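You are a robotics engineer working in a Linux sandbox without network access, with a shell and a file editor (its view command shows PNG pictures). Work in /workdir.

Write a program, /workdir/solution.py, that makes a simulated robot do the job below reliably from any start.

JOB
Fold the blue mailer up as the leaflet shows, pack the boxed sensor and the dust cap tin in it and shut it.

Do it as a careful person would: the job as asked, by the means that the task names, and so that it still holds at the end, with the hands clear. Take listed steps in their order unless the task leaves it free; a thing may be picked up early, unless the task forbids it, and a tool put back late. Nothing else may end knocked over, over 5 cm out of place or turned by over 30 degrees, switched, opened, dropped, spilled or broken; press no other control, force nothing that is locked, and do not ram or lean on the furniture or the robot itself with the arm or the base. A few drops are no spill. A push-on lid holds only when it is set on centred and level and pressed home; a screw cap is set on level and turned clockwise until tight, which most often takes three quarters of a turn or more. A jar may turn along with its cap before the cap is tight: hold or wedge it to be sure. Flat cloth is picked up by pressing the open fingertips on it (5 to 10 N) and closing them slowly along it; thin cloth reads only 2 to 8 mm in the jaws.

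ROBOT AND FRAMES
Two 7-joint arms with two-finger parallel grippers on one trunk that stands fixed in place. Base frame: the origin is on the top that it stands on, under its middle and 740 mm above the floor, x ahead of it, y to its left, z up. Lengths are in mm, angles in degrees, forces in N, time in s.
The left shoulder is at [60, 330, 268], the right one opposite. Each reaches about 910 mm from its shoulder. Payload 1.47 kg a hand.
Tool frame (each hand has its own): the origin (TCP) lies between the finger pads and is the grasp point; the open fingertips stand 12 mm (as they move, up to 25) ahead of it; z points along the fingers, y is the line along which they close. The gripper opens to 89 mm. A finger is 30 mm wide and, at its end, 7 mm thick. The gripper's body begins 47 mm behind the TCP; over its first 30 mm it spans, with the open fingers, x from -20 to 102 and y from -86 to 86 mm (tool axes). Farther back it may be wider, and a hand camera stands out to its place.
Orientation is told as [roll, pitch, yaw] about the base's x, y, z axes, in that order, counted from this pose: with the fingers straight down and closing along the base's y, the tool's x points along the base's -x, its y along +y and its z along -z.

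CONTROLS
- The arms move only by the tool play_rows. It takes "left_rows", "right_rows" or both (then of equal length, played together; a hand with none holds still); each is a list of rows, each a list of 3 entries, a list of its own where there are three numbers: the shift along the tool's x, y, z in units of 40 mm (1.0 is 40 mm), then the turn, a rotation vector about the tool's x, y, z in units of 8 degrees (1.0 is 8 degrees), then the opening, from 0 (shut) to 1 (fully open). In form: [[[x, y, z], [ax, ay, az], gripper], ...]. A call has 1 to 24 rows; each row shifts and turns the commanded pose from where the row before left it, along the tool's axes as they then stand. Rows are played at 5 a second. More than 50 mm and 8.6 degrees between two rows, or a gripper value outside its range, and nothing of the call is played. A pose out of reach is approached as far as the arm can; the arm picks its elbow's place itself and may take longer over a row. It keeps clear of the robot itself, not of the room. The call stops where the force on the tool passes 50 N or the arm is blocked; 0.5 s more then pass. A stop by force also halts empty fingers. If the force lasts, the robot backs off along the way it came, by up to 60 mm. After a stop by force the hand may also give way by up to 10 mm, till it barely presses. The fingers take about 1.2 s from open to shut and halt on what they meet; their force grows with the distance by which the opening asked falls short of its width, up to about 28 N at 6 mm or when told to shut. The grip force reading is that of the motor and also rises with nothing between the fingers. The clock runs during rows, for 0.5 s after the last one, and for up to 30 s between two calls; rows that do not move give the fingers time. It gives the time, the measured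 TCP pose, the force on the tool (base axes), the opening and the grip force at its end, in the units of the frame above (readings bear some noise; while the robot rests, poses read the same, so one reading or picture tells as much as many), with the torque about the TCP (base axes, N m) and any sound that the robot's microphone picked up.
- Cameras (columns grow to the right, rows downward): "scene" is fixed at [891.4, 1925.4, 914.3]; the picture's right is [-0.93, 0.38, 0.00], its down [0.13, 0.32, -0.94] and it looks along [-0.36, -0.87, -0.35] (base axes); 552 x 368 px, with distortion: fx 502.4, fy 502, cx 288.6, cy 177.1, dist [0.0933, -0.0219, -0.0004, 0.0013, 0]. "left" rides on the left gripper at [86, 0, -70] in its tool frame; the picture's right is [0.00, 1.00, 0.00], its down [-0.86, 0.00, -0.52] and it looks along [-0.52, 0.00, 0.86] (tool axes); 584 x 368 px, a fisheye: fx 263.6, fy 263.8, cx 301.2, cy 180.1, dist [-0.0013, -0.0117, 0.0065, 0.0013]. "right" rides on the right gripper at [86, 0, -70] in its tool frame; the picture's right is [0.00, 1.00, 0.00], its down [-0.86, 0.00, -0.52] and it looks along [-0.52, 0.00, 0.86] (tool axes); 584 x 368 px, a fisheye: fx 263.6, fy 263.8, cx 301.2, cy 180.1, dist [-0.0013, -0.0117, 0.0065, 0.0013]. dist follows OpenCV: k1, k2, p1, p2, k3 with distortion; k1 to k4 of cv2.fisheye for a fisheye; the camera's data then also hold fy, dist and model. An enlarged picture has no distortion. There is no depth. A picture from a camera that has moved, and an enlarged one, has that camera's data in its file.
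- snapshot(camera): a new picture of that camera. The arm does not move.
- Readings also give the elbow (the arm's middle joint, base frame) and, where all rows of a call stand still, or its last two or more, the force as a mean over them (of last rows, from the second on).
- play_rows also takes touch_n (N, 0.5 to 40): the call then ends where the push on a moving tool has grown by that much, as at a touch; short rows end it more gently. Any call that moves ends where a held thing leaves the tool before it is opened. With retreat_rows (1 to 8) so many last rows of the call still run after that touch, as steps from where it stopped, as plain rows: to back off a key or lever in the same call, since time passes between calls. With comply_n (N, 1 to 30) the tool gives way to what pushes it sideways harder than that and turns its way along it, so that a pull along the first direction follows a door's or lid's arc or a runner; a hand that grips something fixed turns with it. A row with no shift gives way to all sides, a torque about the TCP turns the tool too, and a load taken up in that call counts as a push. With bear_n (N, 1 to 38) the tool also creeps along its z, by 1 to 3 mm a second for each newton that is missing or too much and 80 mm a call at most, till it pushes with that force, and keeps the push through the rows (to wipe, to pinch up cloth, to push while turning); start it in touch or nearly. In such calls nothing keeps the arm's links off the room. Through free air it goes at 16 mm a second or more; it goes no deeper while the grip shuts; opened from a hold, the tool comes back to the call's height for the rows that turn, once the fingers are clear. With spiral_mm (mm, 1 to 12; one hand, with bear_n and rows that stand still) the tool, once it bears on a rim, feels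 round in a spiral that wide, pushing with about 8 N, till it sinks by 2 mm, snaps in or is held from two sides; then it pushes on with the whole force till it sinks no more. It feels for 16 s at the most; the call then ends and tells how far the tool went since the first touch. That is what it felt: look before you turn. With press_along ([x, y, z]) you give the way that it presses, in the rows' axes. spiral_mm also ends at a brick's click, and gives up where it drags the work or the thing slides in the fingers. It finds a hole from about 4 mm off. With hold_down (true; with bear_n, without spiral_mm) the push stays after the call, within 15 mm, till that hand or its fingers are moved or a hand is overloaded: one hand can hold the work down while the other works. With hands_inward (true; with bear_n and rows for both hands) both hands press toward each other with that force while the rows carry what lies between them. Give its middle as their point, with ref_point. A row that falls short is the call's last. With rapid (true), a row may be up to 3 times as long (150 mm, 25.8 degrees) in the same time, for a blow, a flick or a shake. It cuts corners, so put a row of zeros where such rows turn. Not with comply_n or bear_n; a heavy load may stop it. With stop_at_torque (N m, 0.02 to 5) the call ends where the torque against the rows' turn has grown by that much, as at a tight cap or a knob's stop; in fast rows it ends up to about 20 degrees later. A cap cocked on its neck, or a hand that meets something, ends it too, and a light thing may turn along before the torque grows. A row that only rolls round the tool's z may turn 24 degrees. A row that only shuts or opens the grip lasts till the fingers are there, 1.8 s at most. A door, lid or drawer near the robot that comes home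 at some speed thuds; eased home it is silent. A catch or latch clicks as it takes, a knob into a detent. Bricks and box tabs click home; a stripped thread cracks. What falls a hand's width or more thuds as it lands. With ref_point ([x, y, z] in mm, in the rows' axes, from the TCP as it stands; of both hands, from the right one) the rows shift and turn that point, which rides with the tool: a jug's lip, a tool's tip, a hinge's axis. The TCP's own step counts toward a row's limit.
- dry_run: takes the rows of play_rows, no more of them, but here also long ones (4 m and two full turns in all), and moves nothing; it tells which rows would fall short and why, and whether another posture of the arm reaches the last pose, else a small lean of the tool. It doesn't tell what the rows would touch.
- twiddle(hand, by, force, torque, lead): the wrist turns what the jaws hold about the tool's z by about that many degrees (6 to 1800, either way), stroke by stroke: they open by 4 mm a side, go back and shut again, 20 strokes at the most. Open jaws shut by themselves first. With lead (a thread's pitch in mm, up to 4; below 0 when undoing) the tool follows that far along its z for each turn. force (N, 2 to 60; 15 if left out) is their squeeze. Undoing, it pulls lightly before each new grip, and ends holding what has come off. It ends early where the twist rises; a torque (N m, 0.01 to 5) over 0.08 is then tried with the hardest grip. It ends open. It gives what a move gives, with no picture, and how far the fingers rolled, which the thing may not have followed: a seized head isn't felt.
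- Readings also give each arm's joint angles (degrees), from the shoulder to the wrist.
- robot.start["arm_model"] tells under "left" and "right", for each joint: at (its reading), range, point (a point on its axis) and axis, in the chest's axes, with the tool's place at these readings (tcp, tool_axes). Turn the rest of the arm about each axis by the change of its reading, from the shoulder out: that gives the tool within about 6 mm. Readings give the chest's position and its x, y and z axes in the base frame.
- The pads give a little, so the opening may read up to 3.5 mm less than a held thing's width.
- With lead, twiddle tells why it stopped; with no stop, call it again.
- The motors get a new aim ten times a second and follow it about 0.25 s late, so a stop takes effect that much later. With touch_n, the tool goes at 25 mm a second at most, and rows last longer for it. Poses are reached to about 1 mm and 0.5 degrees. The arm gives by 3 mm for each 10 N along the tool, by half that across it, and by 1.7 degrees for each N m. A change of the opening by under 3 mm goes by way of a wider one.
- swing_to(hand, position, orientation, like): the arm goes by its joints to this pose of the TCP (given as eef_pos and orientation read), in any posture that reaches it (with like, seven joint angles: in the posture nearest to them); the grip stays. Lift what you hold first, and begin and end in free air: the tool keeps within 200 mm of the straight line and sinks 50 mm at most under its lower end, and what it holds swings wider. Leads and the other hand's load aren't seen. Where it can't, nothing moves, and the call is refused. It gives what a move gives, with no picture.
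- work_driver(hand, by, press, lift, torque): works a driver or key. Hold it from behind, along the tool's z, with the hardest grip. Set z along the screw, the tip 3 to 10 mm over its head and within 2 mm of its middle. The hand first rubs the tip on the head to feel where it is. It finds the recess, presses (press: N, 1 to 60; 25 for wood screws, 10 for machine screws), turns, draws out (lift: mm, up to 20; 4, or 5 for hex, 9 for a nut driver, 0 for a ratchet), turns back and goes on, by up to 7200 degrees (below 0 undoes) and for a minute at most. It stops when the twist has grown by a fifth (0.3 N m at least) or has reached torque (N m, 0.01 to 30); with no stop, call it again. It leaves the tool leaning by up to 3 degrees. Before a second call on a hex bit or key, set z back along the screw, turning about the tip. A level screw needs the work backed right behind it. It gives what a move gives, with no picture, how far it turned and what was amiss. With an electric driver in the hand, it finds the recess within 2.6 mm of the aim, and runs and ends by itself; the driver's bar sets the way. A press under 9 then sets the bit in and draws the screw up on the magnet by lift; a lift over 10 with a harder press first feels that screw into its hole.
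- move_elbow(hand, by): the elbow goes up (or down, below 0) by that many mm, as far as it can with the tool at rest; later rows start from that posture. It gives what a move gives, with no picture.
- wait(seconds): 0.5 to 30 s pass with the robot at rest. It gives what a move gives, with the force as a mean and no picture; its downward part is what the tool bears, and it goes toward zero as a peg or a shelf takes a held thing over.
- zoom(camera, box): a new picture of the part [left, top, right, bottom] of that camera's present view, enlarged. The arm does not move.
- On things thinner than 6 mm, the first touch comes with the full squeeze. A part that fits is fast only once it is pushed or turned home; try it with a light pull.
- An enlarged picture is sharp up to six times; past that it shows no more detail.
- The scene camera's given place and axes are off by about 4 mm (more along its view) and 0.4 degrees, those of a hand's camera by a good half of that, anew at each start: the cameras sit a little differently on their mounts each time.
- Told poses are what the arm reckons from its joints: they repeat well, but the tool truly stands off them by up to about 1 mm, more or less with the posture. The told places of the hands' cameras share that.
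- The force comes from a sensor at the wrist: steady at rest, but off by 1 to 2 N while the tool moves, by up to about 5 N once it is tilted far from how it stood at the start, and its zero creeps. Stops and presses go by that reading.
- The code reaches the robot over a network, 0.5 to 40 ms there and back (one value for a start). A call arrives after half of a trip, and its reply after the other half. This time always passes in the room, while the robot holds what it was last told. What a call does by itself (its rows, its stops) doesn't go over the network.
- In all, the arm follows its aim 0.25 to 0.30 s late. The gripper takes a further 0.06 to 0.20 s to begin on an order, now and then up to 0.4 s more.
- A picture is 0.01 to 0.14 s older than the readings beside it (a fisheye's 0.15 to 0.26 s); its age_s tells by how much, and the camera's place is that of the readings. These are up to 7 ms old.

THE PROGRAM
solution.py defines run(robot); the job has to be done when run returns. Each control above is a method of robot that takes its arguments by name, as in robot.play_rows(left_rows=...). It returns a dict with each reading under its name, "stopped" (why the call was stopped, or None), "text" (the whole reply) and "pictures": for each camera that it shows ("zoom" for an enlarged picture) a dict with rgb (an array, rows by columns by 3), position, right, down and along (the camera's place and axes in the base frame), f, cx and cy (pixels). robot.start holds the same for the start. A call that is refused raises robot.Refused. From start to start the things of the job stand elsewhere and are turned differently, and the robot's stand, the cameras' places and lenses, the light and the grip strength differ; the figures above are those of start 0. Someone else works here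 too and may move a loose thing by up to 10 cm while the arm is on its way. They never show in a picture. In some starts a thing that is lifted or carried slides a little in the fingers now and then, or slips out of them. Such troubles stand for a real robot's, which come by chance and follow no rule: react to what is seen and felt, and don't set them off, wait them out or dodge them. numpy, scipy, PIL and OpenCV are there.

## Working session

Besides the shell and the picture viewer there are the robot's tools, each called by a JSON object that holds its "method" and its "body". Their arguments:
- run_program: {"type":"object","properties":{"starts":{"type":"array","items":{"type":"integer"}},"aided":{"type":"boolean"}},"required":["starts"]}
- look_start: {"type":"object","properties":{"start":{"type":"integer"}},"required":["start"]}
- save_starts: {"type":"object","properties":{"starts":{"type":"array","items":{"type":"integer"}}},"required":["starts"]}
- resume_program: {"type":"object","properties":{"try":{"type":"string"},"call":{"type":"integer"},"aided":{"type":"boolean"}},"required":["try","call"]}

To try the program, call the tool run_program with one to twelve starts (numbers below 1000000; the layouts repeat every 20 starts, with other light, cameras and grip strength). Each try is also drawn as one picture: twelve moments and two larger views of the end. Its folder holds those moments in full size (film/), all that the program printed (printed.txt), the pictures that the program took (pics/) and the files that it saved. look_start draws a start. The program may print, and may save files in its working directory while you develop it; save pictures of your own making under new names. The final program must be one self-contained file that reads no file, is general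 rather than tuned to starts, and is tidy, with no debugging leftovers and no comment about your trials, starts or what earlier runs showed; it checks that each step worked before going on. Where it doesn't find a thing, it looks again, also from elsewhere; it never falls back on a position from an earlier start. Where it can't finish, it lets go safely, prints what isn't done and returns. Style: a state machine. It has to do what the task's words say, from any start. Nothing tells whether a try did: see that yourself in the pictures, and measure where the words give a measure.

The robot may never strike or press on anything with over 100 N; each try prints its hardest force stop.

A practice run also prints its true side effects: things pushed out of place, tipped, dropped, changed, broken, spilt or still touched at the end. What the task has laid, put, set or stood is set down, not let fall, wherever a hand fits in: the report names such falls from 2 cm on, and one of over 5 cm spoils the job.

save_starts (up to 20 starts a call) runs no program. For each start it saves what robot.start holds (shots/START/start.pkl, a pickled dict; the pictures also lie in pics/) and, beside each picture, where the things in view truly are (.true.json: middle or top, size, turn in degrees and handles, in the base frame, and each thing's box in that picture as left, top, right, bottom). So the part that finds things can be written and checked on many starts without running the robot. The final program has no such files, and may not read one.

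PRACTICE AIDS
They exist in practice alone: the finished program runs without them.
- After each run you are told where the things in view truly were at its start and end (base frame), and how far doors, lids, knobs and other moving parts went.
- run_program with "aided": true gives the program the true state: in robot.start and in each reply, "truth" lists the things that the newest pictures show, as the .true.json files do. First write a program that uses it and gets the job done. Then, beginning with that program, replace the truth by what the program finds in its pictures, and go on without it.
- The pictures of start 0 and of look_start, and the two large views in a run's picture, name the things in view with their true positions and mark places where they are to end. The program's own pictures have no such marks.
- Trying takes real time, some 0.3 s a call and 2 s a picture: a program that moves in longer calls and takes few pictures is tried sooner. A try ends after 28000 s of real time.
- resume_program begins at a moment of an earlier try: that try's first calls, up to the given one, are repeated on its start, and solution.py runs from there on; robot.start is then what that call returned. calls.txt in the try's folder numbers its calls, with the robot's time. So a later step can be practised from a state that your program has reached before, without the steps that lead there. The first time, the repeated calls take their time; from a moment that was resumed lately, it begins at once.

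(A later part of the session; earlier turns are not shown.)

{"method": "run_program", "body": {"starts": [100,101,102,103,104,105,106,107,108,109,111,112]}}

```text
start 100: the program ran to its end; ended at 782 s after 460 calls; force stops 0; side effects: none; picture: runs/077_start100/film.png
truly, at the start (base frame, mm): blue mailer middle [199.0, 81.0, 2.0], turned 126.0 degrees; boxed sensor middle [225.0, -218.0, 10.0], turned -41.0 degrees; blue mailer inside top [196.0, 79.0, 3.0], turned 126.0 degrees; dust cap tin middle [240.0, -320.0, 9.0], turned -59.0 degrees; blue mailer left front ear middle [330.0, 42.0, 2.0], turned to -0.0 degrees (shut 90.0, open 0.0); blue mailer front wall middle [267.0, 131.0, 2.0], turned to 0.0 degrees (shut 90.0, open 0.0); blue mailer left wall top middle [289.0, -42.0, 2.0], turned to 0.0 degrees (shut 90.0, open 0.0); blue mailer left inner wall middle [309.0, -69.0, 2.0], turned to 0.0 degrees (shut 90.0, open 0.0); blue mailer left outer wall middle [269.0, -15.0, 2.0], turned to -0.0 degrees (shut 90.0, open 0.0); blue mailer right front ear middle [202.0, 218.0, 2.0], turned to -0.0 degrees (shut 90.0, open 0.0); blue mailer left back ear middle [196.0, -55.0, 2.0], turned to 0.0 degrees (shut 90.0, open 0.0)
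truly, at the end (base frame, mm): blue mailer right wall top middle [229.0, 157.0, 63.0], turned to 88.8 degrees (shut 90.0, open 0.0); blue mailer right front ear middle [255.0, 173.0, 31.0], turned to 89.5 degrees (shut 90.0, open 0.0)
truly, parts that move: blue mailer left front ear turns from 90 (shut) to 0 (open) degrees: -0 at the start, -19.3 to 157.5 on the way, 89.5 at the end; blue mailer front wall turns from 90 (shut) to 0 (open) degrees: 0 at the start, 0 to 144.9 on the way, 89.1 at the end; blue mailer left wall top turns from 90 (shut) to 0 (open) degrees: 0 at the start, 0 to 98.1 on the way, 92.6 at the end; blue mailer left inner wall turns from 90 (shut) to 0 (open) degrees: 0 at the start, 0 to 109.5 on the way, 86.7 at the end; blue mailer left outer wall turns from 90 (shut) to 0 (open) degrees: -0 at the start, -2.2 to 90.4 on the way, 89.6 at the end; blue mailer right front ear turns from 90 (shut) to 0 (open) degrees: -0 at the start, -19.3 to 153.4 on the way, 89.5 at the end; blue mailer left back ear turns from 90 (shut) to 0 (open) degrees: 0 at the start, -27.8 to 154.7 on the way, 89.5 at the end; blue mailer right outer wall turns from 90 (shut) to 0 (open) degrees: -0 at the start, -0 to 90.4 on the way, 89.5 at the end
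The mailer is folded, packed and shut.

start 101: the program ran to its end; ended at 798 s after 467 calls; force stops 0; side effects: none; picture: runs/077_start101/film.png
truly, at the start (base frame, mm): blue mailer middle [243.0, 254.0, 2.0], turned -29.0 degrees; boxed sensor middle [202.0, 22.0, 10.0], turned -65.0 degrees; blue mailer inside top [245.0, 257.0, 3.0], turned -29.0 degrees; dust cap tin middle [389.0, -189.0, 9.0], turned -56.0 degrees; blue mailer tuck flap middle [363.0, 468.0, 2.0], turned to -0.0 degrees (shut 90.0, open 0.0); blue mailer lid middle [324.0, 399.0, 2.0], turned to -0.0 degrees (shut 90.0, open 0.0); blue mailer right lid wing middle [411.0, 351.0, 2.0], turned to 0.0 degrees (shut 90.0, open 0.0); blue mailer left lid wing middle [238.0, 448.0, 2.0], turned to 0.0 degrees (shut 90.0, open 0.0); blue mailer back wall middle [284.0, 327.0, 2.0], turned to -0.0 degrees (shut 90.0, open 0.0); blue mailer right back ear middle [378.0, 273.0, 2.0], turned to 0.0 degrees (shut 90.0, open 0.0); blue mailer left back ear middle [189.0, 379.0, 2.0], turned to 0.0 degrees (shut 90.0, open 0.0); blue mailer right inner wall middle [406.0, 163.0, 2.0], turned to 0.0 degrees (shut 90.0, open 0.0); blue mailer right wall top middle [377.0, 179.0, 2.0], turned to 0.0 degrees (shut 90.0, open 0.0); blue mailer right front ear middle [298.0, 129.0, 2.0], turned to -0.0 degrees (shut 90.0, open 0.0); blue mailer right outer wall middle [347.0, 196.0, 2.0], turned to -0.0 degrees (shut 90.0, open 0.0); blue mailer left outer wall middle [139.0, 312.0, 2.0], turned to -0.0 degrees (shut 90.0, open 0.0)
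truly, at the end (base frame, mm): blue mailer right wall top middle [231.0, 155.0, 62.0], turned to 92.8 degrees (shut 90.0, open 0.0); blue mailer right front ear middle [257.0, 170.0, 31.0], turned to 89.5 degrees (shut 90.0, open 0.0)
truly, parts that move: blue mailer tuck flap turns from 90 (shut) to 0 (open) degrees: -0 at the start, -0.4 to 112.5 on the way, 88.6 at the end; blue mailer lid turns from 90 (shut) to 0 (open) degrees: -0 at the start, -4.2 to 91 on the way, 91 at the end; blue mailer right lid wing turns from 90 (shut) to 0 (open) degrees: 0 at the start, -11.8 to 164.1 on the way, 96.4 at the end; blue mailer left lid wing turns from 90 (shut) to 0 (open) degrees: 0 at the start, 0 to 163.6 on the way, 96.1 at the end; blue mailer back wall turns from 90 (shut) to 0 (open) degrees: -0 at the start, -0 to 147.8 on the way, 91.3 at the end; blue mailer right back ear turns from 90 (shut) to 0 (open) degrees: 0 at the start, -27.8 to 159.1 on the way, 89.5 at the end; blue mailer left back ear turns from 90 (shut) to 0 (open) degrees: 0 at the start, -27.8 to 152.4 on the way, 89.5 at the end; blue mailer right inner wall turns from 90 (shut) to 0 (open) degrees: 0 at the start, 0 to 107 on the way, 86.5 at the end
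The mailer is folded, packed and shut.

start 102: the program ran to its end; ended at 811 s after 498 calls; force stops 0; side effects: none; picture: runs/077_start102/film.png
truly, at the start (base frame, mm): blue mailer middle [224.0, 203.0, 2.0], turned 41.0 degrees; boxed sensor middle [146.0, -41.0, 10.0], turned 140.0 degrees; blue mailer inside top [221.0, 206.0, 3.0], turned 41.0 degrees; dust cap tin middle [209.0, -164.0, 9.0], turned -14.0 degrees; blue mailer right inner wall middle [364.0, 326.0, 2.0], turned to 0.0 degrees (shut 90.0, open 0.0); blue mailer right wall top middle [339.0, 304.0, 2.0], turned to 0.0 degrees (shut 90.0, open 0.0); blue mailer right outer wall middle [313.0, 282.0, 2.0], turned to -0.0 degrees (shut 90.0, open 0.0); blue mailer right front ear middle [360.0, 212.0, 2.0], turned to -0.0 degrees (shut 90.0, open 0.0); blue mailer right back ear middle [251.0, 337.0, 2.0], turned to 0.0 degrees (shut 90.0, open 0.0); blue mailer front wall middle [279.0, 140.0, 2.0], turned to 0.0 degrees (shut 90.0, open 0.0); blue mailer right lid wing middle [189.0, 394.0, 2.0], turned to 0.0 degrees (shut 90.0, open 0.0); blue mailer left front ear middle [196.0, 70.0, 2.0], turned to -0.0 degrees (shut 90.0, open 0.0); blue mailer back wall middle [168.0, 267.0, 2.0], turned to -0.0 degrees (shut 90.0, open 0.0); blue mailer lid middle [114.0, 329.0, 2.0], turned to -0.0 degrees (shut 90.0, open 0.0); blue mailer left outer wall middle [134.0, 125.0, 2.0], turned to -0.0 degrees (shut 90.0, open 0.0)
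truly, at the end (base frame, mm): blue mailer right wall top middle [230.0, 156.0, 62.0], turned to 92.7 degrees (shut 90.0, open 0.0); blue mailer right front ear middle [256.0, 171.0, 31.0], turned to 89.5 degrees (shut 90.0, open 0.0)
truly, parts that move: blue mailer right inner wall turns from 90 (shut) to 0 (open) degrees: 0 at the start, 0 to 108.4 on the way, 86.7 at the end; blue mailer right wall top turns from 90 (shut) to 0 (open) degrees: 0 at the start, -0.6 to 98.1 on the way, 92.7 at the end; blue mailer right outer wall turns from 90 (shut) to 0 (open) degrees: -0 at the start, -0 to 90.4 on the way, 89.6 at the end; blue mailer right front ear turns from 90 (shut) to 0 (open) degrees: -0 at the start, -18.5 to 159.8 on the way, 89.5 at the end; blue mailer right back ear turns from 90 (shut) to 0 (open) degrees: 0 at the start, -27.8 to 157.6 on the way, 89.5 at the end; blue mailer front wall turns from 90 (shut) to 0 (open) degrees: 0 at the start, 0 to 144.6 on the way, 89.1 at the end; blue mailer right lid wing turns from 90 (shut) to 0 (open) degrees: 0 at the start, -12 to 162.9 on the way, 95.6 at the end; blue mailer left front ear turns from 90 (shut) to 0 (open) degrees: -0 at the start, -18.5 to 164 on the way, 89.5 at the end
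The mailer is folded, packed and shut.

start 103: the program ran to its end; ended at 792 s after 472 calls; force stops 0; side effects: none; picture: runs/077_start103/film.png
truly, at the start (base frame, mm): blue mailer middle [244.0, 224.0, 2.0], turned 113.0 degrees; boxed sensor middle [118.0, -109.0, 10.0], turned 110.0 degrees; blue mailer inside top [240.0, 222.0, 3.0], turned 113.0 degrees; dust cap tin middle [254.0, -135.0, 9.0], turned 155.0 degrees; blue mailer front wall middle [321.0, 256.0, 2.0], turned to 0.0 degrees (shut 90.0, open 0.0); blue mailer right front ear middle [278.0, 356.0, 2.0], turned to -0.0 degrees (shut 90.0, open 0.0); blue mailer left front ear middle [362.0, 156.0, 2.0], turned to -0.0 degrees (shut 90.0, open 0.0); blue mailer left inner wall middle [316.0, 52.0, 2.0], turned to 0.0 degrees (shut 90.0, open 0.0); blue mailer left wall top middle [303.0, 83.0, 2.0], turned to 0.0 degrees (shut 90.0, open 0.0); blue mailer right outer wall middle [198.0, 334.0, 2.0], turned to -0.0 degrees (shut 90.0, open 0.0); blue mailer left outer wall middle [290.0, 114.0, 2.0], turned to -0.0 degrees (shut 90.0, open 0.0); blue mailer right wall top middle [185.0, 365.0, 2.0], turned to 0.0 degrees (shut 90.0, open 0.0); blue mailer right inner wall middle [172.0, 396.0, 2.0], turned to 0.0 degrees (shut 90.0, open 0.0); blue mailer back wall middle [166.0, 191.0, 2.0], turned to -0.0 degrees (shut 90.0, open 0.0); blue mailer right back ear middle [126.0, 292.0, 2.0], turned to 0.0 degrees (shut 90.0, open 0.0); blue mailer left back ear middle [210.0, 92.0, 2.0], turned to 0.0 degrees (shut 90.0, open 0.0)
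truly, at the end (base frame, mm): blue mailer right wall top middle [229.0, 154.0, 63.0], turned to 89.5 degrees (shut 90.0, open 0.0); blue mailer right front ear middle [255.0, 169.0, 31.0], turned to 89.5 degrees (shut 90.0, open 0.0)
truly, parts that move: blue mailer front wall turns from 90 (shut) to 0 (open) degrees: 0 at the start, 0 to 145.4 on the way, 89.1 at the end; blue mailer right front ear turns from 90 (shut) to 0 (open) degrees: -0 at the start, -20.6 to 165.1 on the way, 89.5 at the end; blue mailer left front ear turns from 90 (shut) to 0 (open) degrees: -0 at the start, -20.6 to 165 on the way, 89.5 at the end; blue mailer left inner wall turns from 90 (shut) to 0 (open) degrees: 0 at the start, 0 to 108.8 on the way, 87.5 at the end; blue mailer left wall top turns from 90 (shut) to 0 (open) degrees: 0 at the start, 0 to 94.9 on the way, 91.8 at the end; blue mailer right outer wall turns from 90 (shut) to 0 (open) degrees: -0 at the start, -0 to 90.4 on the way, 89.5 at the end; blue mailer left outer wall turns from 90 (shut) to 0 (open) degrees: -0 at the start, -2.4 to 90.5 on the way, 89.6 at the end; blue mailer right wall top turns from 90 (shut) to 0 (open) degrees: 0 at the start, -0.7 to 95.9 on the way, 89.5 at the end
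The mailer is folded, packed and shut.

start 104: the program ran to its end; ended at 94 s after 58 calls; force stops 0; side effects: none; picture: runs/077_start104/film.png
truly, at the start (base frame, mm): blue mailer middle [285.0, 76.0, 2.0], turned 58.0 degrees; boxed sensor middle [101.0, -189.0, 10.0], turned 11.0 degrees; blue mailer inside top [281.0, 78.0, 3.0], turned 58.0 degrees; dust cap tin middle [199.0, -334.0, 9.0], turned -92.0 degrees; blue mailer front wall middle [356.0, 32.0, 2.0], turned to 0.0 degrees (shut 90.0, open 0.0); blue mailer right front ear middle [412.0, 125.0, 2.0], turned to -0.0 degrees (shut 90.0, open 0.0); blue mailer right outer wall middle [347.0, 177.0, 2.0], turned to -0.0 degrees (shut 90.0, open 0.0); blue mailer left front ear middle [298.0, -60.0, 2.0], turned to -0.0 degrees (shut 90.0, open 0.0); blue mailer right wall top middle [365.0, 206.0, 2.0], turned to 0.0 degrees (shut 90.0, open 0.0); blue mailer right inner wall middle [382.0, 234.0, 2.0], turned to 0.0 degrees (shut 90.0, open 0.0); blue mailer left outer wall middle [222.0, -26.0, 2.0], turned to -0.0 degrees (shut 90.0, open 0.0); blue mailer back wall middle [213.0, 120.0, 2.0], turned to -0.0 degrees (shut 90.0, open 0.0); blue mailer right back ear middle [271.0, 211.0, 2.0], turned to 0.0 degrees (shut 90.0, open 0.0); blue mailer left wall top middle [204.0, -54.0, 2.0], turned to 0.0 degrees (shut 90.0, open 0.0); blue mailer left back ear middle [157.0, 27.0, 2.0], turned to 0.0 degrees (shut 90.0, open 0.0); blue mailer left inner wall middle [187.0, -83.0, 2.0], turned to 0.0 degrees (shut 90.0, open 0.0)
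truly, at the end (base frame, mm): blue mailer middle [285.0, 76.0, 2.0], turned 58.0 degrees; boxed sensor middle [34.0, -225.0, 10.0], turned 9.0 degrees; blue mailer inside top [281.0, 78.0, 3.0], turned 58.0 degrees; dust cap tin middle [291.0, -372.0, 9.0], turned -92.0 degrees; blue mailer left inner wall middle [187.0, -83.0, 2.0], turned to 0.0 degrees (shut 90.0, open 0.0); blue mailer left wall top middle [204.0, -54.0, 2.0], turned to 0.0 degrees (shut 90.0, open 0.0); blue mailer left outer wall middle [222.0, -26.0, 2.0], turned to -0.0 degrees (shut 90.0, open 0.0); blue mailer left front ear middle [298.0, -60.0, 2.0], turned to -0.0 degrees (shut 90.0, open 0.0); blue mailer left back ear middle [157.0, 27.0, 2.0], turned to 0.0 degrees (shut 90.0, open 0.0); blue mailer left lid wing middle [90.0, 79.0, 2.0], turned to 0.0 degrees (shut 90.0, open 0.0); blue mailer front wall middle [356.0, 32.0, 2.0], turned to 0.0 degrees (shut 90.0, open 0.0); blue mailer back wall middle [213.0, 120.0, 2.0], turned to -0.0 degrees (shut 90.0, open 0.0); leaflet middle [-239.0, 28.0, 133.0], turned 88.0 degrees; blue mailer lid middle [143.0, 163.0, 2.0], turned to -0.0 degrees (shut 90.0, open 0.0); blue mailer right lid wing middle [195.0, 248.0, 2.0], turned to 0.0 degrees (shut 90.0, open 0.0); blue mailer right inner wall middle [382.0, 234.0, 2.0], turned to 0.0 degrees (shut 90.0, open 0.0)
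truly, parts that move: blue mailer front wall turns from 90 (shut) to 0 (open) degrees: 0 at the start, 0 to 0 on the way, 0 at the end; blue mailer right front ear turns from 90 (shut) to 0 (open) degrees: -0 at the start, -0 to -0 on the way, -0 at the end; blue mailer right outer wall turns from 90 (shut) to 0 (open) degrees: -0 at the start, -0 to -0 on the way, -0 at the end; blue mailer left front ear turns from 90 (shut) to 0 (open) degrees: -0 at the start, -0 to -0 on the way, -0 at the end; blue mailer right wall top turns from 90 (shut) to 0 (open) degrees: 0 at the start, 0 to 0 on the way, 0 at the end; blue mailer right inner wall turns from 90 (shut) to 0 (open) degrees: 0 at the start, 0 to 0 on the way, 0 at the end; blue mailer left outer wall turns from 90 (shut) to 0 (open) degrees: -0 at the start, -0 to -0 on the way, -0 at the end; blue mailer back wall turns from 90 (shut) to 0 (open) degrees: -0 at the start, -0 to -0 on the way, -0 at the end
Could not make room: the boxed sensor is out of reach.
Could not make room: the boxed sensor is out of reach.
Could not make room: the boxed sensor is out of reach.
Could not make room: the boxed sensor is out of reach.
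Could not make room: the boxed sensor is out of reach.
Not done: make room, raise the front wall, set the front wall, raise the back wall, fold the left ears, lock the left wall, fold the right ears, lock the right wall, pack the sensor, pack the tin, fold the right wing, fold the tuck flap, fold the left wing, check the flaps, shut the lid.

start 105: the program ran to its end; ended at 863 s after 508 calls; force stops 0; side effects: none; picture: runs/077_start105/film.png
truly, at the start (base frame, mm): blue mailer middle [261.0, 89.0, 2.0], turned 79.0 degrees; boxed sensor middle [69.0, -140.0, 10.0], turned -63.0 degrees; blue mailer inside top [258.0, 90.0, 3.0], turned 79.0 degrees; dust cap tin middle [336.0, -177.0, 9.0], turned 170.0 degrees; blue mailer right front ear middle [364.0, 179.0, 2.0], turned to -0.0 degrees (shut 90.0, open 0.0); blue mailer right outer wall middle [285.0, 206.0, 2.0], turned to -0.0 degrees (shut 90.0, open 0.0); blue mailer front wall middle [343.0, 72.0, 2.0], turned to 0.0 degrees (shut 90.0, open 0.0); blue mailer right wall top middle [292.0, 239.0, 2.0], turned to 0.0 degrees (shut 90.0, open 0.0); blue mailer left front ear middle [321.0, -34.0, 2.0], turned to -0.0 degrees (shut 90.0, open 0.0); blue mailer right inner wall middle [298.0, 271.0, 2.0], turned to 0.0 degrees (shut 90.0, open 0.0); blue mailer left inner wall middle [225.0, -94.0, 2.0], turned to 0.0 degrees (shut 90.0, open 0.0); blue mailer left wall top middle [231.0, -61.0, 2.0], turned to 0.0 degrees (shut 90.0, open 0.0); blue mailer right back ear middle [202.0, 212.0, 2.0], turned to 0.0 degrees (shut 90.0, open 0.0); blue mailer left outer wall middle [238.0, -28.0, 2.0], turned to -0.0 degrees (shut 90.0, open 0.0); blue mailer back wall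 middle [179.0, 106.0, 2.0], turned to -0.0 degrees (shut 90.0, open 0.0); blue mailer right lid wing middle [118.0, 219.0, 2.0], turned to 0.0 degrees (shut 90.0, open 0.0)
truly, at the end (base frame, mm): blue mailer right wall top middle [230.0, 155.0, 62.0], turned to 92.8 degrees (shut 90.0, open 0.0); blue mailer right front ear middle [257.0, 170.0, 31.0], turned to 89.5 degrees (shut 90.0, open 0.0)
truly, parts that move: blue mailer right front ear turns from 90 (shut) to 0 (open) degrees: -0 at the start, -18.7 to 155.1 on the way, 89.5 at the end; blue mailer right outer wall turns from 90 (shut) to 0 (open) degrees: -0 at the start, -0.1 to 90.4 on the way, 89.6 at the end; blue mailer front wall turns from 90 (shut) to 0 (open) degrees: 0 at the start, 0 to 144.7 on the way, 89.1 at the end; blue mailer right wall top turns from 90 (shut) to 0 (open) degrees: 0 at the start, -0.7 to 97.1 on the way, 92.8 at the end; blue mailer left front ear turns from 90 (shut) to 0 (open) degrees: -0 at the start, -18.7 to 160.6 on the way, 89.5 at the end; blue mailer right inner wall turns from 90 (shut) to 0 (open) degrees: 0 at the start, 0 to 109 on the way, 86.5 at the end; blue mailer left inner wall turns from 90 (shut) to 0 (open) degrees: 0 at the start, -0.1 to 109.2 on the way, 86.8 at the end; blue mailer left wall top turns from 90 (shut) to 0 (open) degrees: 0 at the start, -0.2 to 98 on the way, 92.5 at the end
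Could not raise the back wall: the back wall did not come up.
The mailer is folded, packed and shut.

start 106: the program ran to its end; ended at 746 s after 437 calls; force stops 0; side effects: none; picture: runs/077_start106/film.png
truly, at the start (base frame, mm): blue mailer middle [211.0, 130.0, 2.0], turned 90.0 degrees; boxed sensor middle [317.0, -60.0, 10.0], turned 67.0 degrees; blue mailer inside top [207.0, 130.0, 3.0], turned 90.0 degrees; dust cap tin middle [302.0, -199.0, 9.0], turned 39.0 degrees; blue mailer right front ear middle [293.0, 239.0, 2.0], turned to -0.0 degrees (shut 90.0, open 0.0); blue mailer front wall middle [295.0, 131.0, 2.0], turned to 0.0 degrees (shut 90.0, open 0.0); blue mailer left front ear middle [295.0, 23.0, 2.0], turned to -0.0 degrees (shut 90.0, open 0.0); blue mailer right outer wall middle [210.0, 249.0, 2.0], turned to -0.0 degrees (shut 90.0, open 0.0); blue mailer right wall top middle [210.0, 283.0, 2.0], turned to 0.0 degrees (shut 90.0, open 0.0); blue mailer right inner wall middle [210.0, 317.0, 2.0], turned to 0.0 degrees (shut 90.0, open 0.0); blue mailer left inner wall middle [212.0, -56.0, 2.0], turned to 0.0 degrees (shut 90.0, open 0.0); blue mailer left wall top middle [212.0, -22.0, 2.0], turned to 0.0 degrees (shut 90.0, open 0.0); blue mailer left outer wall middle [212.0, 11.0, 2.0], turned to -0.0 degrees (shut 90.0, open 0.0); blue mailer right back ear middle [128.0, 238.0, 2.0], turned to 0.0 degrees (shut 90.0, open 0.0); blue mailer back wall middle [127.0, 130.0, 2.0], turned to -0.0 degrees (shut 90.0, open 0.0); blue mailer left back ear middle [129.0, 22.0, 2.0], turned to 0.0 degrees (shut 90.0, open 0.0)
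truly, at the end (base frame, mm): blue mailer middle [271.0, 85.0, 2.0], turned 122.0 degrees; blue mailer right wall top middle [226.0, 157.0, 63.0], turned to 90.8 degrees (shut 90.0, open 0.0); blue mailer right front ear middle [252.0, 173.0, 31.0], turned to 89.5 degrees (shut 90.0, open 0.0)
truly, parts that move: blue mailer right front ear turns from 90 (shut) to 0 (open) degrees: -0 at the start, -19.3 to 152.5 on the way, 89.5 at the end; blue mailer front wall turns from 90 (shut) to 0 (open) degrees: 0 at the start, 0 to 144.9 on the way, 89.1 at the end; blue mailer left front ear turns from 90 (shut) to 0 (open) degrees: -0 at the start, -19.3 to 159.6 on the way, 89.5 at the end; blue mailer right outer wall turns from 90 (shut) to 0 (open) degrees: -0 at the start, -0 to 90.4 on the way, 89.5 at the end; blue mailer right wall top turns from 90 (shut) to 0 (open) degrees: 0 at the start, -0.7 to 96.4 on the way, 90.8 at the end; blue mailer right inner wall turns from 90 (shut) to 0 (open) degrees: 0 at the start, 0 to 100.8 on the way, 88.5 at the end; blue mailer left inner wall turns from 90 (shut) to 0 (open) degrees: 0 at the start, 0 to 109.2 on the way, 86.8 at the end; blue mailer left wall top turns from 90 (shut) to 0 (open) degrees: 0 at the start, 0 to 97.8 on the way, 92.6 at the end
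The mailer is folded, packed and shut.

start 107: the program ran to its end; ended at 867 s after 514 calls; force stops 0; side effects: none; picture: runs/077_start107/film.png
truly, at the start (base frame, mm): blue mailer middle [326.0, 239.0, 2.0], turned 129.0 degrees; boxed sensor middle [319.0, -157.0, 10.0], turned 97.0 degrees; blue mailer inside top [322.0, 236.0, 3.0], turned 129.0 degrees; dust cap tin middle [347.0, 10.0, 9.0], turned -101.0 degrees; blue mailer left inner wall middle [442.0, 94.0, 2.0], turned to 0.0 degrees (shut 90.0, open 0.0); blue mailer front wall middle [391.0, 291.0, 2.0], turned to 0.0 degrees (shut 90.0, open 0.0); blue mailer right front ear middle [322.0, 375.0, 2.0], turned to -0.0 degrees (shut 90.0, open 0.0); blue mailer left wall top middle [421.0, 120.0, 2.0], turned to -0.0 degrees (shut 90.0, open 0.0); blue mailer left outer wall middle [400.0, 146.0, 2.0], turned to -0.0 degrees (shut 90.0, open 0.0); blue mailer left back ear middle [329.0, 103.0, 2.0], turned to 0.0 degrees (shut 90.0, open 0.0); blue mailer right outer wall middle [251.0, 332.0, 2.0], turned to -0.0 degrees (shut 90.0, open 0.0); blue mailer left front ear middle [458.0, 206.0, 2.0], turned to -0.0 degrees (shut 90.0, open 0.0); blue mailer right wall top middle [230.0, 358.0, 2.0], turned to 0.0 degrees (shut 90.0, open 0.0); blue mailer left lid wing middle [258.0, 57.0, 2.0], turned to 0.0 degrees (shut 90.0, open 0.0); blue mailer right inner wall middle [209.0, 384.0, 2.0], turned to 0.0 degrees (shut 90.0, open 0.0); blue mailer right back ear middle [193.0, 272.0, 2.0], turned to 0.0 degrees (shut 90.0, open 0.0)
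truly, at the end (base frame, mm): blue mailer right wall top middle [228.0, 156.0, 62.0], turned to 92.6 degrees (shut 90.0, open 0.0); blue mailer right front ear middle [254.0, 172.0, 31.0], turned to 89.5 degrees (shut 90.0, open 0.0)
truly, parts that move: blue mailer left inner wall turns from 90 (shut) to 0 (open) degrees: 0 at the start, -0.1 to 109.1 on the way, 86.7 at the end; blue mailer front wall turns from 90 (shut) to 0 (open) degrees: 0 at the start, 0 to 143.9 on the way, 89.1 at the end; blue mailer right front ear turns from 90 (shut) to 0 (open) degrees: -0 at the start, -16.6 to 157 on the way, 89.5 at the end; blue mailer left wall top turns from 90 (shut) to 0 (open) degrees: -0 at the start, -0.1 to 97.4 on the way, 92.6 at the end; blue mailer left outer wall turns from 90 (shut) to 0 (open) degrees: -0 at the start, -0 to 90.4 on the way, 89.6 at the end; blue mailer left back ear turns from 90 (shut) to 0 (open) degrees: 0 at the start, -27.8 to 149.8 on the way, 89.5 at the end; blue mailer right outer wall turns from 90 (shut) to 0 (open) degrees: -0 at the start, -0 to 90.4 on the way, 89.6 at the end; blue mailer left front ear turns from 90 (shut) to 0 (open) degrees: -0 at the start, -16.6 to 162.1 on the way, 89.5 at the end
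Could not lock the left wall: the side wall's tabs did not click home.
The mailer is folded, packed and shut.

start 108: the program ran to its end; ended at 768 s after 456 calls; force stops 0; side effects: none; picture: runs/077_start108/film.png
truly, at the start (base frame, mm): blue mailer middle [257.0, 184.0, 2.0], turned 118.0 degrees; boxed sensor middle [191.0, -59.0, 10.0], turned 1.0 degrees; blue mailer inside top [253.0, 182.0, 3.0], turned 118.0 degrees; dust cap tin middle [392.0, -120.0, 9.0], turned 144.0 degrees; blue mailer front wall middle [330.0, 224.0, 2.0], turned to 0.0 degrees (shut 90.0, open 0.0); blue mailer right front ear middle [278.0, 319.0, 2.0], turned to -0.0 degrees (shut 90.0, open 0.0); blue mailer left front ear middle [381.0, 128.0, 2.0], turned to -0.0 degrees (shut 90.0, open 0.0); blue mailer left inner wall middle [345.0, 20.0, 2.0], turned to 0.0 degrees (shut 90.0, open 0.0); blue mailer left wall top middle [329.0, 49.0, 2.0], turned to 0.0 degrees (shut 90.0, open 0.0); blue mailer right outer wall middle [200.0, 289.0, 2.0], turned to -0.0 degrees (shut 90.0, open 0.0); blue mailer left outer wall middle [313.0, 79.0, 2.0], turned to -0.0 degrees (shut 90.0, open 0.0); blue mailer right wall top middle [184.0, 318.0, 2.0], turned to 0.0 degrees (shut 90.0, open 0.0); blue mailer left back ear middle [235.0, 49.0, 2.0], turned to 0.0 degrees (shut 90.0, open 0.0); blue mailer back wall middle [182.0, 144.0, 2.0], turned to -0.0 degrees (shut 90.0, open 0.0); blue mailer right inner wall middle [168.0, 348.0, 2.0], turned to 0.0 degrees (shut 90.0, open 0.0); blue mailer right back ear middle [132.0, 240.0, 2.0], turned to 0.0 degrees (shut 90.0, open 0.0)
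truly, at the end (base frame, mm): blue mailer right wall top middle [228.0, 156.0, 62.0], turned to 92.6 degrees (shut 90.0, open 0.0); blue mailer right front ear middle [255.0, 172.0, 31.0], turned to 89.5 degrees (shut 90.0, open 0.0)
truly, parts that move: blue mailer front wall turns from 90 (shut) to 0 (open) degrees: 0 at the start, 0 to 144.7 on the way, 89.1 at the end; blue mailer right front ear turns from 90 (shut) to 0 (open) degrees: -0 at the start, -18.5 to 154.4 on the way, 89.5 at the end; blue mailer left front ear turns from 90 (shut) to 0 (open) degrees: -0 at the start, -18.5 to 160.6 on the way, 89.5 at the end; blue mailer left inner wall turns from 90 (shut) to 0 (open) degrees: 0 at the start, 0 to 109.2 on the way, 89 at the end; blue mailer left wall top turns from 90 (shut) to 0 (open) degrees: 0 at the start, 0 to 97.7 on the way, 90.4 at the end; blue mailer right outer wall turns from 90 (shut) to 0 (open) degrees: -0 at the start, -0 to 90.4 on the way, 89.6 at the end; blue mailer left outer wall turns from 90 (shut) to 0 (open) degrees: -0 at the start, -0 to 90.4 on the way, 89.5 at the end; blue mailer right wall top turns from 90 (shut) to 0 (open) degrees: 0 at the start, -0.7 to 97.6 on the way, 92.6 at the end
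The mailer is folded, packed and shut.

start 109: the program ran to its end; ended at 758 s after 451 calls; force stops 0; side effects: none; picture: runs/077_start109/film.png
truly, at the start (base frame, mm): blue mailer middle [229.0, 176.0, 2.0], turned 104.0 degrees; boxed sensor middle [134.0, -203.0, 10.0], turned 99.0 degrees; blue mailer inside top [225.0, 175.0, 3.0], turned 104.0 degrees; dust cap tin middle [237.0, -219.0, 9.0], turned 64.0 degrees; blue mailer left inner wall middle [272.0, -5.0, 2.0], turned to 0.0 degrees (shut 90.0, open 0.0); blue mailer left front ear middle [335.0, 90.0, 2.0], turned to -0.0 degrees (shut 90.0, open 0.0); blue mailer left wall top middle [265.0, 27.0, 2.0], turned to 0.0 degrees (shut 90.0, open 0.0); blue mailer left outer wall middle [257.0, 60.0, 2.0], turned to -0.0 degrees (shut 90.0, open 0.0); blue mailer right front ear middle [284.0, 301.0, 2.0], turned to -0.0 degrees (shut 90.0, open 0.0); blue mailer front wall middle [310.0, 196.0, 2.0], turned to 0.0 degrees (shut 90.0, open 0.0); blue mailer left back ear middle [174.0, 51.0, 2.0], turned to 0.0 degrees (shut 90.0, open 0.0); blue mailer right outer wall middle [201.0, 292.0, 2.0], turned to -0.0 degrees (shut 90.0, open 0.0); blue mailer right wall top middle [193.0, 325.0, 2.0], turned to 0.0 degrees (shut 90.0, open 0.0); blue mailer right inner wall middle [185.0, 357.0, 2.0], turned to 0.0 degrees (shut 90.0, open 0.0)
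truly, at the end (base frame, mm): blue mailer right wall top middle [229.0, 155.0, 62.0], turned to 92.8 degrees (shut 90.0, open 0.0); blue mailer right front ear middle [255.0, 170.0, 31.0], turned to 89.5 degrees (shut 90.0, open 0.0)
truly, parts that move: blue mailer left inner wall turns from 90 (shut) to 0 (open) degrees: 0 at the start, 0 to 109.4 on the way, 86.6 at the end; blue mailer left front ear turns from 90 (shut) to 0 (open) degrees: -0 at the start, -19 to 162.5 on the way, 89.5 at the end; blue mailer left wall top turns from 90 (shut) to 0 (open) degrees: 0 at the start, 0 to 98 on the way, 92.7 at the end; blue mailer left outer wall turns from 90 (shut) to 0 (open) degrees: -0 at the start, -2.3 to 90.4 on the way, 89.6 at the end; blue mailer right front ear turns from 90 (shut) to 0 (open) degrees: -0 at the start, -19 to 157 on the way, 89.5 at the end; blue mailer front wall turns from 90 (shut) to 0 (open) degrees: 0 at the start, 0 to 144.8 on the way, 89.1 at the end; blue mailer left back ear turns from 90 (shut) to 0 (open) degrees: 0 at the start, -27.8 to 149.2 on the way, 89.5 at the end; blue mailer right outer wall turns from 90 (shut) to 0 (open) degrees: -0 at the start, -0.1 to 90.4 on the way, 89.6 at the end
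The mailer is folded, packed and shut.

start 111: the program ran to its end; ended at 763 s after 452 calls; force stops 0; side effects: none; picture: runs/077_start111/film.png
truly, at the start (base frame, mm): blue mailer middle [221.0, 192.0, 2.0], turned 100.0 degrees; boxed sensor middle [306.0, -237.0, 10.0], turned -62.0 degrees; blue mailer inside top [217.0, 191.0, 3.0], turned 100.0 degrees; dust cap tin middle [205.0, -197.0, 9.0], turned 150.0 degrees; blue mailer front wall middle [303.0, 207.0, 2.0], turned to 0.0 degrees (shut 90.0, open 0.0); blue mailer left front ear middle [322.0, 100.0, 2.0], turned to -0.0 degrees (shut 90.0, open 0.0); blue mailer left inner wall middle [255.0, 9.0, 2.0], turned to 0.0 degrees (shut 90.0, open 0.0); blue mailer left outer wall middle [243.0, 75.0, 2.0], turned to -0.0 degrees (shut 90.0, open 0.0); blue mailer left wall top middle [249.0, 42.0, 2.0], turned to 0.0 degrees (shut 90.0, open 0.0); blue mailer right front ear middle [283.0, 314.0, 2.0], turned to -0.0 degrees (shut 90.0, open 0.0); blue mailer right outer wall middle [200.0, 309.0, 2.0], turned to -0.0 degrees (shut 90.0, open 0.0); blue mailer left back ear middle [159.0, 71.0, 2.0], turned to 0.0 degrees (shut 90.0, open 0.0); blue mailer back wall middle [138.0, 177.0, 2.0], turned to -0.0 degrees (shut 90.0, open 0.0); blue mailer right wall top middle [194.0, 342.0, 2.0], turned to 0.0 degrees (shut 90.0, open 0.0); blue mailer right back ear middle [120.0, 284.0, 2.0], turned to 0.0 degrees (shut 90.0, open 0.0); blue mailer right inner wall middle [188.0, 375.0, 2.0], turned to 0.0 degrees (shut 90.0, open 0.0)
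truly, at the end (base frame, mm): blue mailer right wall top middle [230.0, 158.0, 62.0], turned to 92.8 degrees (shut 90.0, open 0.0); blue mailer right front ear middle [255.0, 174.0, 31.0], turned to 89.5 degrees (shut 90.0, open 0.0)
truly, parts that move: blue mailer front wall turns from 90 (shut) to 0 (open) degrees: 0 at the start, 0 to 143.8 on the way, 89.1 at the end; blue mailer left front ear turns from 90 (shut) to 0 (open) degrees: -0 at the start, -16.3 to 160 on the way, 89.5 at the end; blue mailer left inner wall turns from 90 (shut) to 0 (open) degrees: 0 at the start, 0 to 109.6 on the way, 86.5 at the end; blue mailer left outer wall turns from 90 (shut) to 0 (open) degrees: -0 at the start, -2.5 to 90.5 on the way, 89.6 at the end; blue mailer left wall top turns from 90 (shut) to 0 (open) degrees: 0 at the start, 0 to 97.8 on the way, 92.9 at the end; blue mailer right front ear turns from 90 (shut) to 0 (open) degrees: -0 at the start, -16.3 to 159.2 on the way, 89.5 at the end; blue mailer right outer wall turns from 90 (shut) to 0 (open) degrees: -0 at the start, -0 to 90.4 on the way, 89.6 at the end; blue mailer left back ear turns from 90 (shut) to 0 (open) degrees: 0 at the start, -27.9 to 153.2 on the way, 89.5 at the end
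The mailer is folded, packed and shut.

start 112: the program ran to its end; ended at 812 s after 493 calls; force stops 0; side effects: none; picture: runs/077_start112/film.png
truly, at the start (base frame, mm): blue mailer middle [272.0, 335.0, 2.0], turned 100.0 degrees; boxed sensor middle [227.0, -124.0, 10.0], turned 170.0 degrees; blue mailer inside top [268.0, 334.0, 3.0], turned 100.0 degrees; dust cap tin middle [258.0, -5.0, 9.0], turned 157.0 degrees; blue mailer left inner wall middle [304.0, 151.0, 2.0], turned to 0.0 degrees (shut 90.0, open 0.0); blue mailer left front ear middle [372.0, 242.0, 2.0], turned to -0.0 degrees (shut 90.0, open 0.0); blue mailer left wall top middle [298.0, 184.0, 2.0], turned to 0.0 degrees (shut 90.0, open 0.0); blue mailer left outer wall middle [292.0, 218.0, 2.0], turned to -0.0 degrees (shut 90.0, open 0.0); blue mailer right front ear middle [335.0, 456.0, 2.0], turned to -0.0 degrees (shut 90.0, open 0.0); blue mailer front wall middle [354.0, 349.0, 2.0], turned to 0.0 degrees (shut 90.0, open 0.0); blue mailer left back ear middle [209.0, 214.0, 2.0], turned to 0.0 degrees (shut 90.0, open 0.0); blue mailer right wall top middle [246.0, 486.0, 2.0], turned to 0.0 degrees (shut 90.0, open 0.0); blue mailer right outer wall middle [252.0, 452.0, 2.0], turned to -0.0 degrees (shut 90.0, open 0.0); blue mailer right inner wall middle [240.0, 518.0, 2.0], turned to 0.0 degrees (shut 90.0, open 0.0); blue mailer right back ear middle [172.0, 428.0, 2.0], turned to 0.0 degrees (shut 90.0, open 0.0); blue mailer left lid wing middle [124.0, 209.0, 2.0], turned to 0.0 degrees (shut 90.0, open 0.0)
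truly, at the end (base frame, mm): blue mailer right wall top middle [228.0, 156.0, 62.0], turned to 92.5 degrees (shut 90.0, open 0.0); blue mailer right front ear middle [255.0, 172.0, 31.0], turned to 89.5 degrees (shut 90.0, open 0.0)
truly, parts that move: blue mailer left inner wall turns from 90 (shut) to 0 (open) degrees: 0 at the start, 0 to 109.4 on the way, 89.9 at the end; blue mailer left front ear turns from 90 (shut) to 0 (open) degrees: -0 at the start, -20.3 to 162 on the way, 89.5 at the end; blue mailer left wall top turns from 90 (shut) to 0 (open) degrees: 0 at the start, 0 to 94.2 on the way, 89.4 at the end; blue mailer left outer wall turns from 90 (shut) to 0 (open) degrees: -0 at the start, -0 to 90.4 on the way, 89.5 at the end; blue mailer right front ear turns from 90 (shut) to 0 (open) degrees: -0 at the start, -20.3 to 162.3 on the way, 89.5 at the end; blue mailer front wall turns from 90 (shut) to 0 (open) degrees: 0 at the start, 0 to 145.3 on the way, 89.1 at the end; blue mailer left back ear turns from 90 (shut) to 0 (open) degrees: 0 at the start, -27.8 to 145.4 on the way, 89.5 at the end; blue mailer right wall top turns from 90 (shut) to 0 (open) degrees: 0 at the start, -0.7 to 95.4 on the way, 92.5 at the end
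The mailer is folded, packed and shut.
```

```bash
cd /workdir; cat runs/077_start104/calls.txt | cut -c1-220 | tail -40; sed -n 318,560p src/e_job.py
```

```text
19 35.8 s wait
20 35.8 s snapshot
21 39.2 s play_rows
22 42.3 s play_rows
23 43.4 s wait
24 43.4 s snapshot
25 47.6 s play_rows
26 48.6 s wait
27 48.7 s snapshot
28 56.1 s play_rows
29 58.7 s play_rows
30 59.7 s wait
31 59.7 s snapshot
32 61.1 s play_rows
33 62.6 s play_rows
34 64.4 s play_rows
35 65.3 s play_rows
36 66.9 s play_rows
37 67.6 s play_rows
38 68.8 s play_rows
39 70.1 s play_rows
40 71.3 s play_rows
41 72.3 s wait
42 72.3 s snapshot
43 75.4 s play_rows
44 77.6 s play_rows
45 78.6 s wait
46 78.7 s snapshot
47 80.4 s play_rows
48 82.0 s play_rows
49 83.7 s play_rows
50 84.6 s play_rows
51 86.0 s play_rows
52 87.9 s play_rows
53 89.0 s swing_to
54 89.7 s play_rows
55 90.7 s wait
56 90.8 s snapshot
57 92.8 s play_rows
58 94.2 s play_rows
        """One stroke that brings the flat blank nearer. A push at its edge turns it better than a drag."""
        start = self.mailer.place
        if not self.backdrop:
            return self.drag(goal)
        plan = Floorplan(goal, self.mailer_room(Floorplan.PLACES, [{}]) + 15, 3)
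        strokes = [(np.linspace(start, start + length * rot_z(azimuth)[:, 0], 5), None)
                   for length, azimuth in product((30, 60, 100), range(0, 360, 30))]
        strokes += [(pushed(start, *edge)[:count], edge) for edge in EDGES for count in (4, 7, 10, 13, 17)]
        least = min(15, self.mailer_room(start[None], [{}])[0])
        for places, edge in sorted(strokes, key=lambda stroke: plan.cost_at(stroke[0][-1])):
            if self.mailer_room(places, [{}]).min() >= least:
                if self.shove(places, *edge) if edge else self.drag(places[-1]):
                    return True
        return False

    # ---- finding room for the mailer in front of the backdrop

    def mailer_room(self, places, folds):
        """The mailer's margin at each place. Flat card slides under the post and the arms' feet."""
        points = np.unique(np.vstack([self.mailer.outline_with(fold)[::3] for fold in folds]).round(), axis=0)
        raised = points[:, 2] > 10
        rounds = [(hand.arm.foot, 70, raised) for hand in self.hands] + [(vec(0, 0), 55, raised)]
        rounds += [(self.items[item.name], 50, slice(None)) for item in (SENSOR, TIN) if not self.is_inside(item)]
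        room = []
        for part in np.array_split(places, len(places) // 500 + 1):
            spots = to_bases(part, points)
            gaps = [np.linalg.norm(spots[:, which, :2] - middle[:2], axis=-1) - radius
                    for middle, radius, which in rounds]
            room.append(np.hstack([backdrop_room(self.backdrop, spots)] + gaps).min(1))
        return np.concatenate(room)

    def carrying_room(self, places):
        """The margin of the mailer with its front wall up, and of a hand that pinches that wall."""
        pinches = [hand.rough_score([pinching(Grip(x, camera))], places)
                   for hand, x, camera in product(self.hands, (-45, 45), (-1, 1))]
        return np.minimum(self.mailer_room(places, [{}, {"front": 90}]), 10 + np.max(pinches, 0))

    def floorplan(self):
        return Floorplan(self.mailer.place, self.carrying_room(Floorplan.PLACES))

    def station(self, task):
        if self.backdrop and task.name not in self.stations:
            self.stations[task.name] = self.seek_station(task)
        return self.stations.get(task.name, task.usual)

    def seek_station(self, task):
        """Of the places where there is room for the task, a good one that is not far to carry."""
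        places = Floorplan.PLACES
        tolls = self.floorplan().cost / 150 + np.linalg.norm(places[:, :2] - HANDOVER, axis=1) / 40
        room = self.mailer_room(places, task.folds)
        places, tolls, room = places[room > 5], tolls[room > 5], room[room > 5]
        options = []
        for side, grip in task.holds:
            bounds = np.minimum(room, self.rough_score(task, getattr(self, side), grip, places))
            options += [(bound - toll, toll, Station(place, side, grip))
                        for bound, toll, place in zip(bounds, tolls, places) if bound > -10]
        best, station = -np.inf, None
        for promise, toll, option in sorted(options, key=first, reverse=True)[:200]:
            if promise > best + 2:
                best, station = max((best, station), (self.station_score(task, option) - toll, option), key=first)
        if station:
            place, best = climb(lambda place: min(GOOD_SCORE, self.station_score(task, station._replace(place=place))),
                                station.place, vec(10, 10, 6), 1)
        if best < FAIR_SCORE:
            raise Trouble("there is no room for this step")
        return station._replace(place=place)

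    def demands(self, task, holder, grip):
        """Each hand with a list of paths, of which it must manage one."""
        pinch = pinch_path(grip, self.mailer["front"], 0) + [pinching(grip, task.bend)]
        return list(product([holder], [[pinch]] + task.after)) + list(product([holder.other], task.work))

    def rough_score(self, task, holder, grip, places):
        return np.min([np.max([hand.rough_score(path, places) for path in paths], 0)
                       for hand, paths in self.demands(task, holder, grip)], 0)

    def station_score(self, task, station):
        place, holder = station.place, getattr(self, station.holder)
        score, posture = self.mailer_room(place[None], task.folds)[0], None
        for hand, paths in self.demands(task, holder, station.grip):
            beside = None if hand is holder else posture
            plans = [(hand.plan_from(placed(place, path), self.clear_height, beside),
                      hand.rough_score(path, place[None])[0]) for path in paths]
            plan, bound = max(plans, key=lambda pair: min(pair[0].score, pair[1]))
            score = min(score, plan.score, bound)
            if score < -10:
                break
            posture = plan.postures[-1:]
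        return score

    # ---- holding the mailer by its front wall

    def way_to_pinch(self, grip):
        return self.mailer.path(pinch_path(grip, self.mailer["front"], self.mailer["floor"]))

    def pinch(self, hand, grip, later):
        """Pinches the front wall in a posture that can go on along the later path."""
        for _ in range(3):
            path = self.way_to_pinch(grip)
            self.go(hand, [shifted(path[0], UP * 30)] + path + later)
            before = self.mailer.place
            self.look(4)
            if np.linalg.norm(self.mailer.place - before) < 12:
                break
        path = self.way_to_pinch(grip)
        hand.move(path[:2])
        hand.move(path[2:3], rest=3)
        self.hold = Hold(hand, grip, self.mailer.place)
        if not 1.2 < hand.measured.gap < 6:
            raise Trouble("the front wall is not between the fingers")
        hand.move(path[3:])
        self.mailer.expect_all({"front": (90, 2), "floor": (0, 0)})

    def carry(self, places):
        """Slides the pinched mailer through the places. False if it did not keep up with the hand."""
        hand, grip, _ = self.hold
        hand.move(carry_path(places, grip), step=25, turn=5)
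        self.hold = Hold(hand, grip, places[-1])
        self.move_hold([pinching(grip)])
        self.mailer.shape[:3] = places[-1]
        held = hand.measured.gap > 1.2
        if not held:
            self.mailer.expect("front", 75, 20)
        self.locate(3 if held else 70)
        return held and (abs(self.mailer.place - places[-1]) < vec(6, 6, 3)).all()

    def move_hold(self, path, **options):
        self.hold.hand.move(placed(self.hold.place, path), **options)

    def let_go(self):
        if self.hold:
            hand = self.hold.hand
            if hand.pose.tip[1] * hand.other.sign > FAR_ACROSS:
                self.stand_back(hand.other, [hand.pose])
            hand.grip(24, rest=1)
            self.move_hold(release_path(self.hold.grip))
            self.hold = None
            self.mailer.expect("front", self.front_rest, 4 + (90 - self.front_rest) / 3)
            if 8 < self.mailer["back"] < 40:
                self.mailer.expect("floor", self.mailer["back"] / 2, self.mailer["back"] / 2)

    def legs(self, station):
        """Carries toward the station, the better ones first: hand, grip, places, and whether it ends there."""
        start, holder = self.mailer.place, getattr(self, station.holder)
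        short = wrap(station.place[2] - start[2])
        ways = ([self.floorplan().way_to(station.place)] if self.backdrop else
                [way_between(start, station.place, turn) for turn in (short, short - np.copysign(360, short))])
        for share, way in product((1, 0.75, 0.5, 0.25, 0.12), ways):
            if share == 1:
                yield holder, station.grip, way, True
            if np.linalg.norm(way[-1] - start) > 20:
                for hand, x, camera in product((holder, holder.other), (-45, 45), (-1, 1)):
                    yield hand, Grip(x, camera), way[:max(1, int(len(way) * share))], False

    def next_leg(self, station, bend):
        best = (FAIR_SCORE, None)
        for hand, grip, places, last in self.legs(station):
            ending = [pinching(grip, bend)] if last else release_path(grip)
            later = carry_path(places, grip) + placed(places[-1], ending)
            score = hand.plan_from(self.way_to_pinch(grip) + later, self.clear_height).score
            best = max(best, (score, (hand, grip, places, later, last)), key=first)
            if best[0] > 3 * FAIR_SCORE:
                break
        if best[1] is None:
            raise Trouble("neither hand can carry the mailer from where it is")
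        return best[1]

    def is_at(self, station):
        return (abs(Floorplan.offset(self.mailer.place, station.place)) < vec(15, 15, 7)).all()

    def carry_on(self, station):
        """Carries the mailer to the station with the present pinch. False if that does not get it there."""
        hand, grip, places, _ = next(self.legs(station))
        path = [hand.pose] + carry_path(places, grip)
        if hand.follow(path, hand.posture, None).score < FAIR_SCORE:
            return False
        self.stand_back(hand.other, path)
        return self.carry(places)

    def bring_to(self, task):
        """Ends with the mailer held at the task's station. Gives the hand that is free to work."""
        station = self.station(task)
        holder = getattr(self, station.holder)
        if self.hold and self.hold[:2] == (holder, station.grip) and (self.is_at(station) or self.carry_on(station)):
            return holder.other
        for _ in range(7):
            self.let_go()
            self.locate()
            hand, grip, places, later, last = self.next_leg(station, task.bend)
            self.pinch(hand, grip, later)
            if self.carry(places) and last:
                return holder.other
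        raise Trouble("the mailer does not get to its place")

    def leave_at(self, task):
        """Ends with the mailer standing free at the task's station. Gives that station's holder."""
        station = self.station(task)
        if not self.is_at(station):
            self.bring_to(task)
        self.let_go()
        return getattr(self, station.holder)

    # ---- moving the items

    def pick_path(self, item, rot):
        place, low = self.items[item.name], 5.5 + 16 * np.hypot(*rot[:2, 2])
        return [Pose(vec(place[0], place[1], z), rot, gap) for z, gap in
                ((110, 78), (32, 78), (low, 78), (low, item.width - 12))]

    def finger_room(self, item, pose):
        other = partner(item)
        rim = to_base(self.items[other.name], [(x, y, 0) for x, y in other.outline])
        pads = [at_height(pose, 0).tip + pose.rot @ vec(x, y, 0) for x, y in product((12, -12), (46, -46))]
        return min(distance_to_segment(np.array(pads), a, b).min() for a, b in zip(rim, np.roll(rim, 1, 0)))

    def transfer_path(self, item, turn, goal):
        """Picks the item, turns it by `turn` on the goal's way and sets it down."""
        pick = self.pick_path(item, rot_z(-turn) @ goal.rot)
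        low, shut = pick[-1].tip[2], pick[-1].gap
        over = [Pose(vec(x, y, low + goal.lift), goal.rot, shut) for x, y in goal.way]
        down = at_height(over[-1], low + goal.floor - 0.3)
        return pick + [at_height(pick[-1], low + goal.lift)] + over + [down, opened(down, item.width + 6)]

    def plan_transfer(self, item, goals):
        """The hand, turn and goal that suit best. The fingers close across the item's width."""
        options = []
        for hand, goal in product(self.hands if self.retry == 2 else self.hands[::-1], goals):
            along = heading(goal.rot) - self.items[item.name][2]
            for turn in sorted(wrap(along + np.arange(0, 360, 45 if item is TIN else 180)), key=abs):
                path = self.transfer_path(item, turn, goal)
                score = min(hand.plan(path).score, 3 * (self.finger_room(item, path[2]) - 3))
                options.append((score, hand, turn, goal))
                if score > (FAIR_SCORE if self.retry else GOOD_SCORE):
                    return options[-1]
        return max(options, key=first)

    def pick(self, item, goals):
        """Lifts the item. Gives the hand that has it, and its path from there to one of the goals."""
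        for _ in range(4):
            score, hand, turn, goal = self.plan_transfer(item, goals)
            if score < 0:
                raise Trouble(f"the {item.name} is out of reach")
            self.go(hand, self.transfer_path(item, turn, goal))
```

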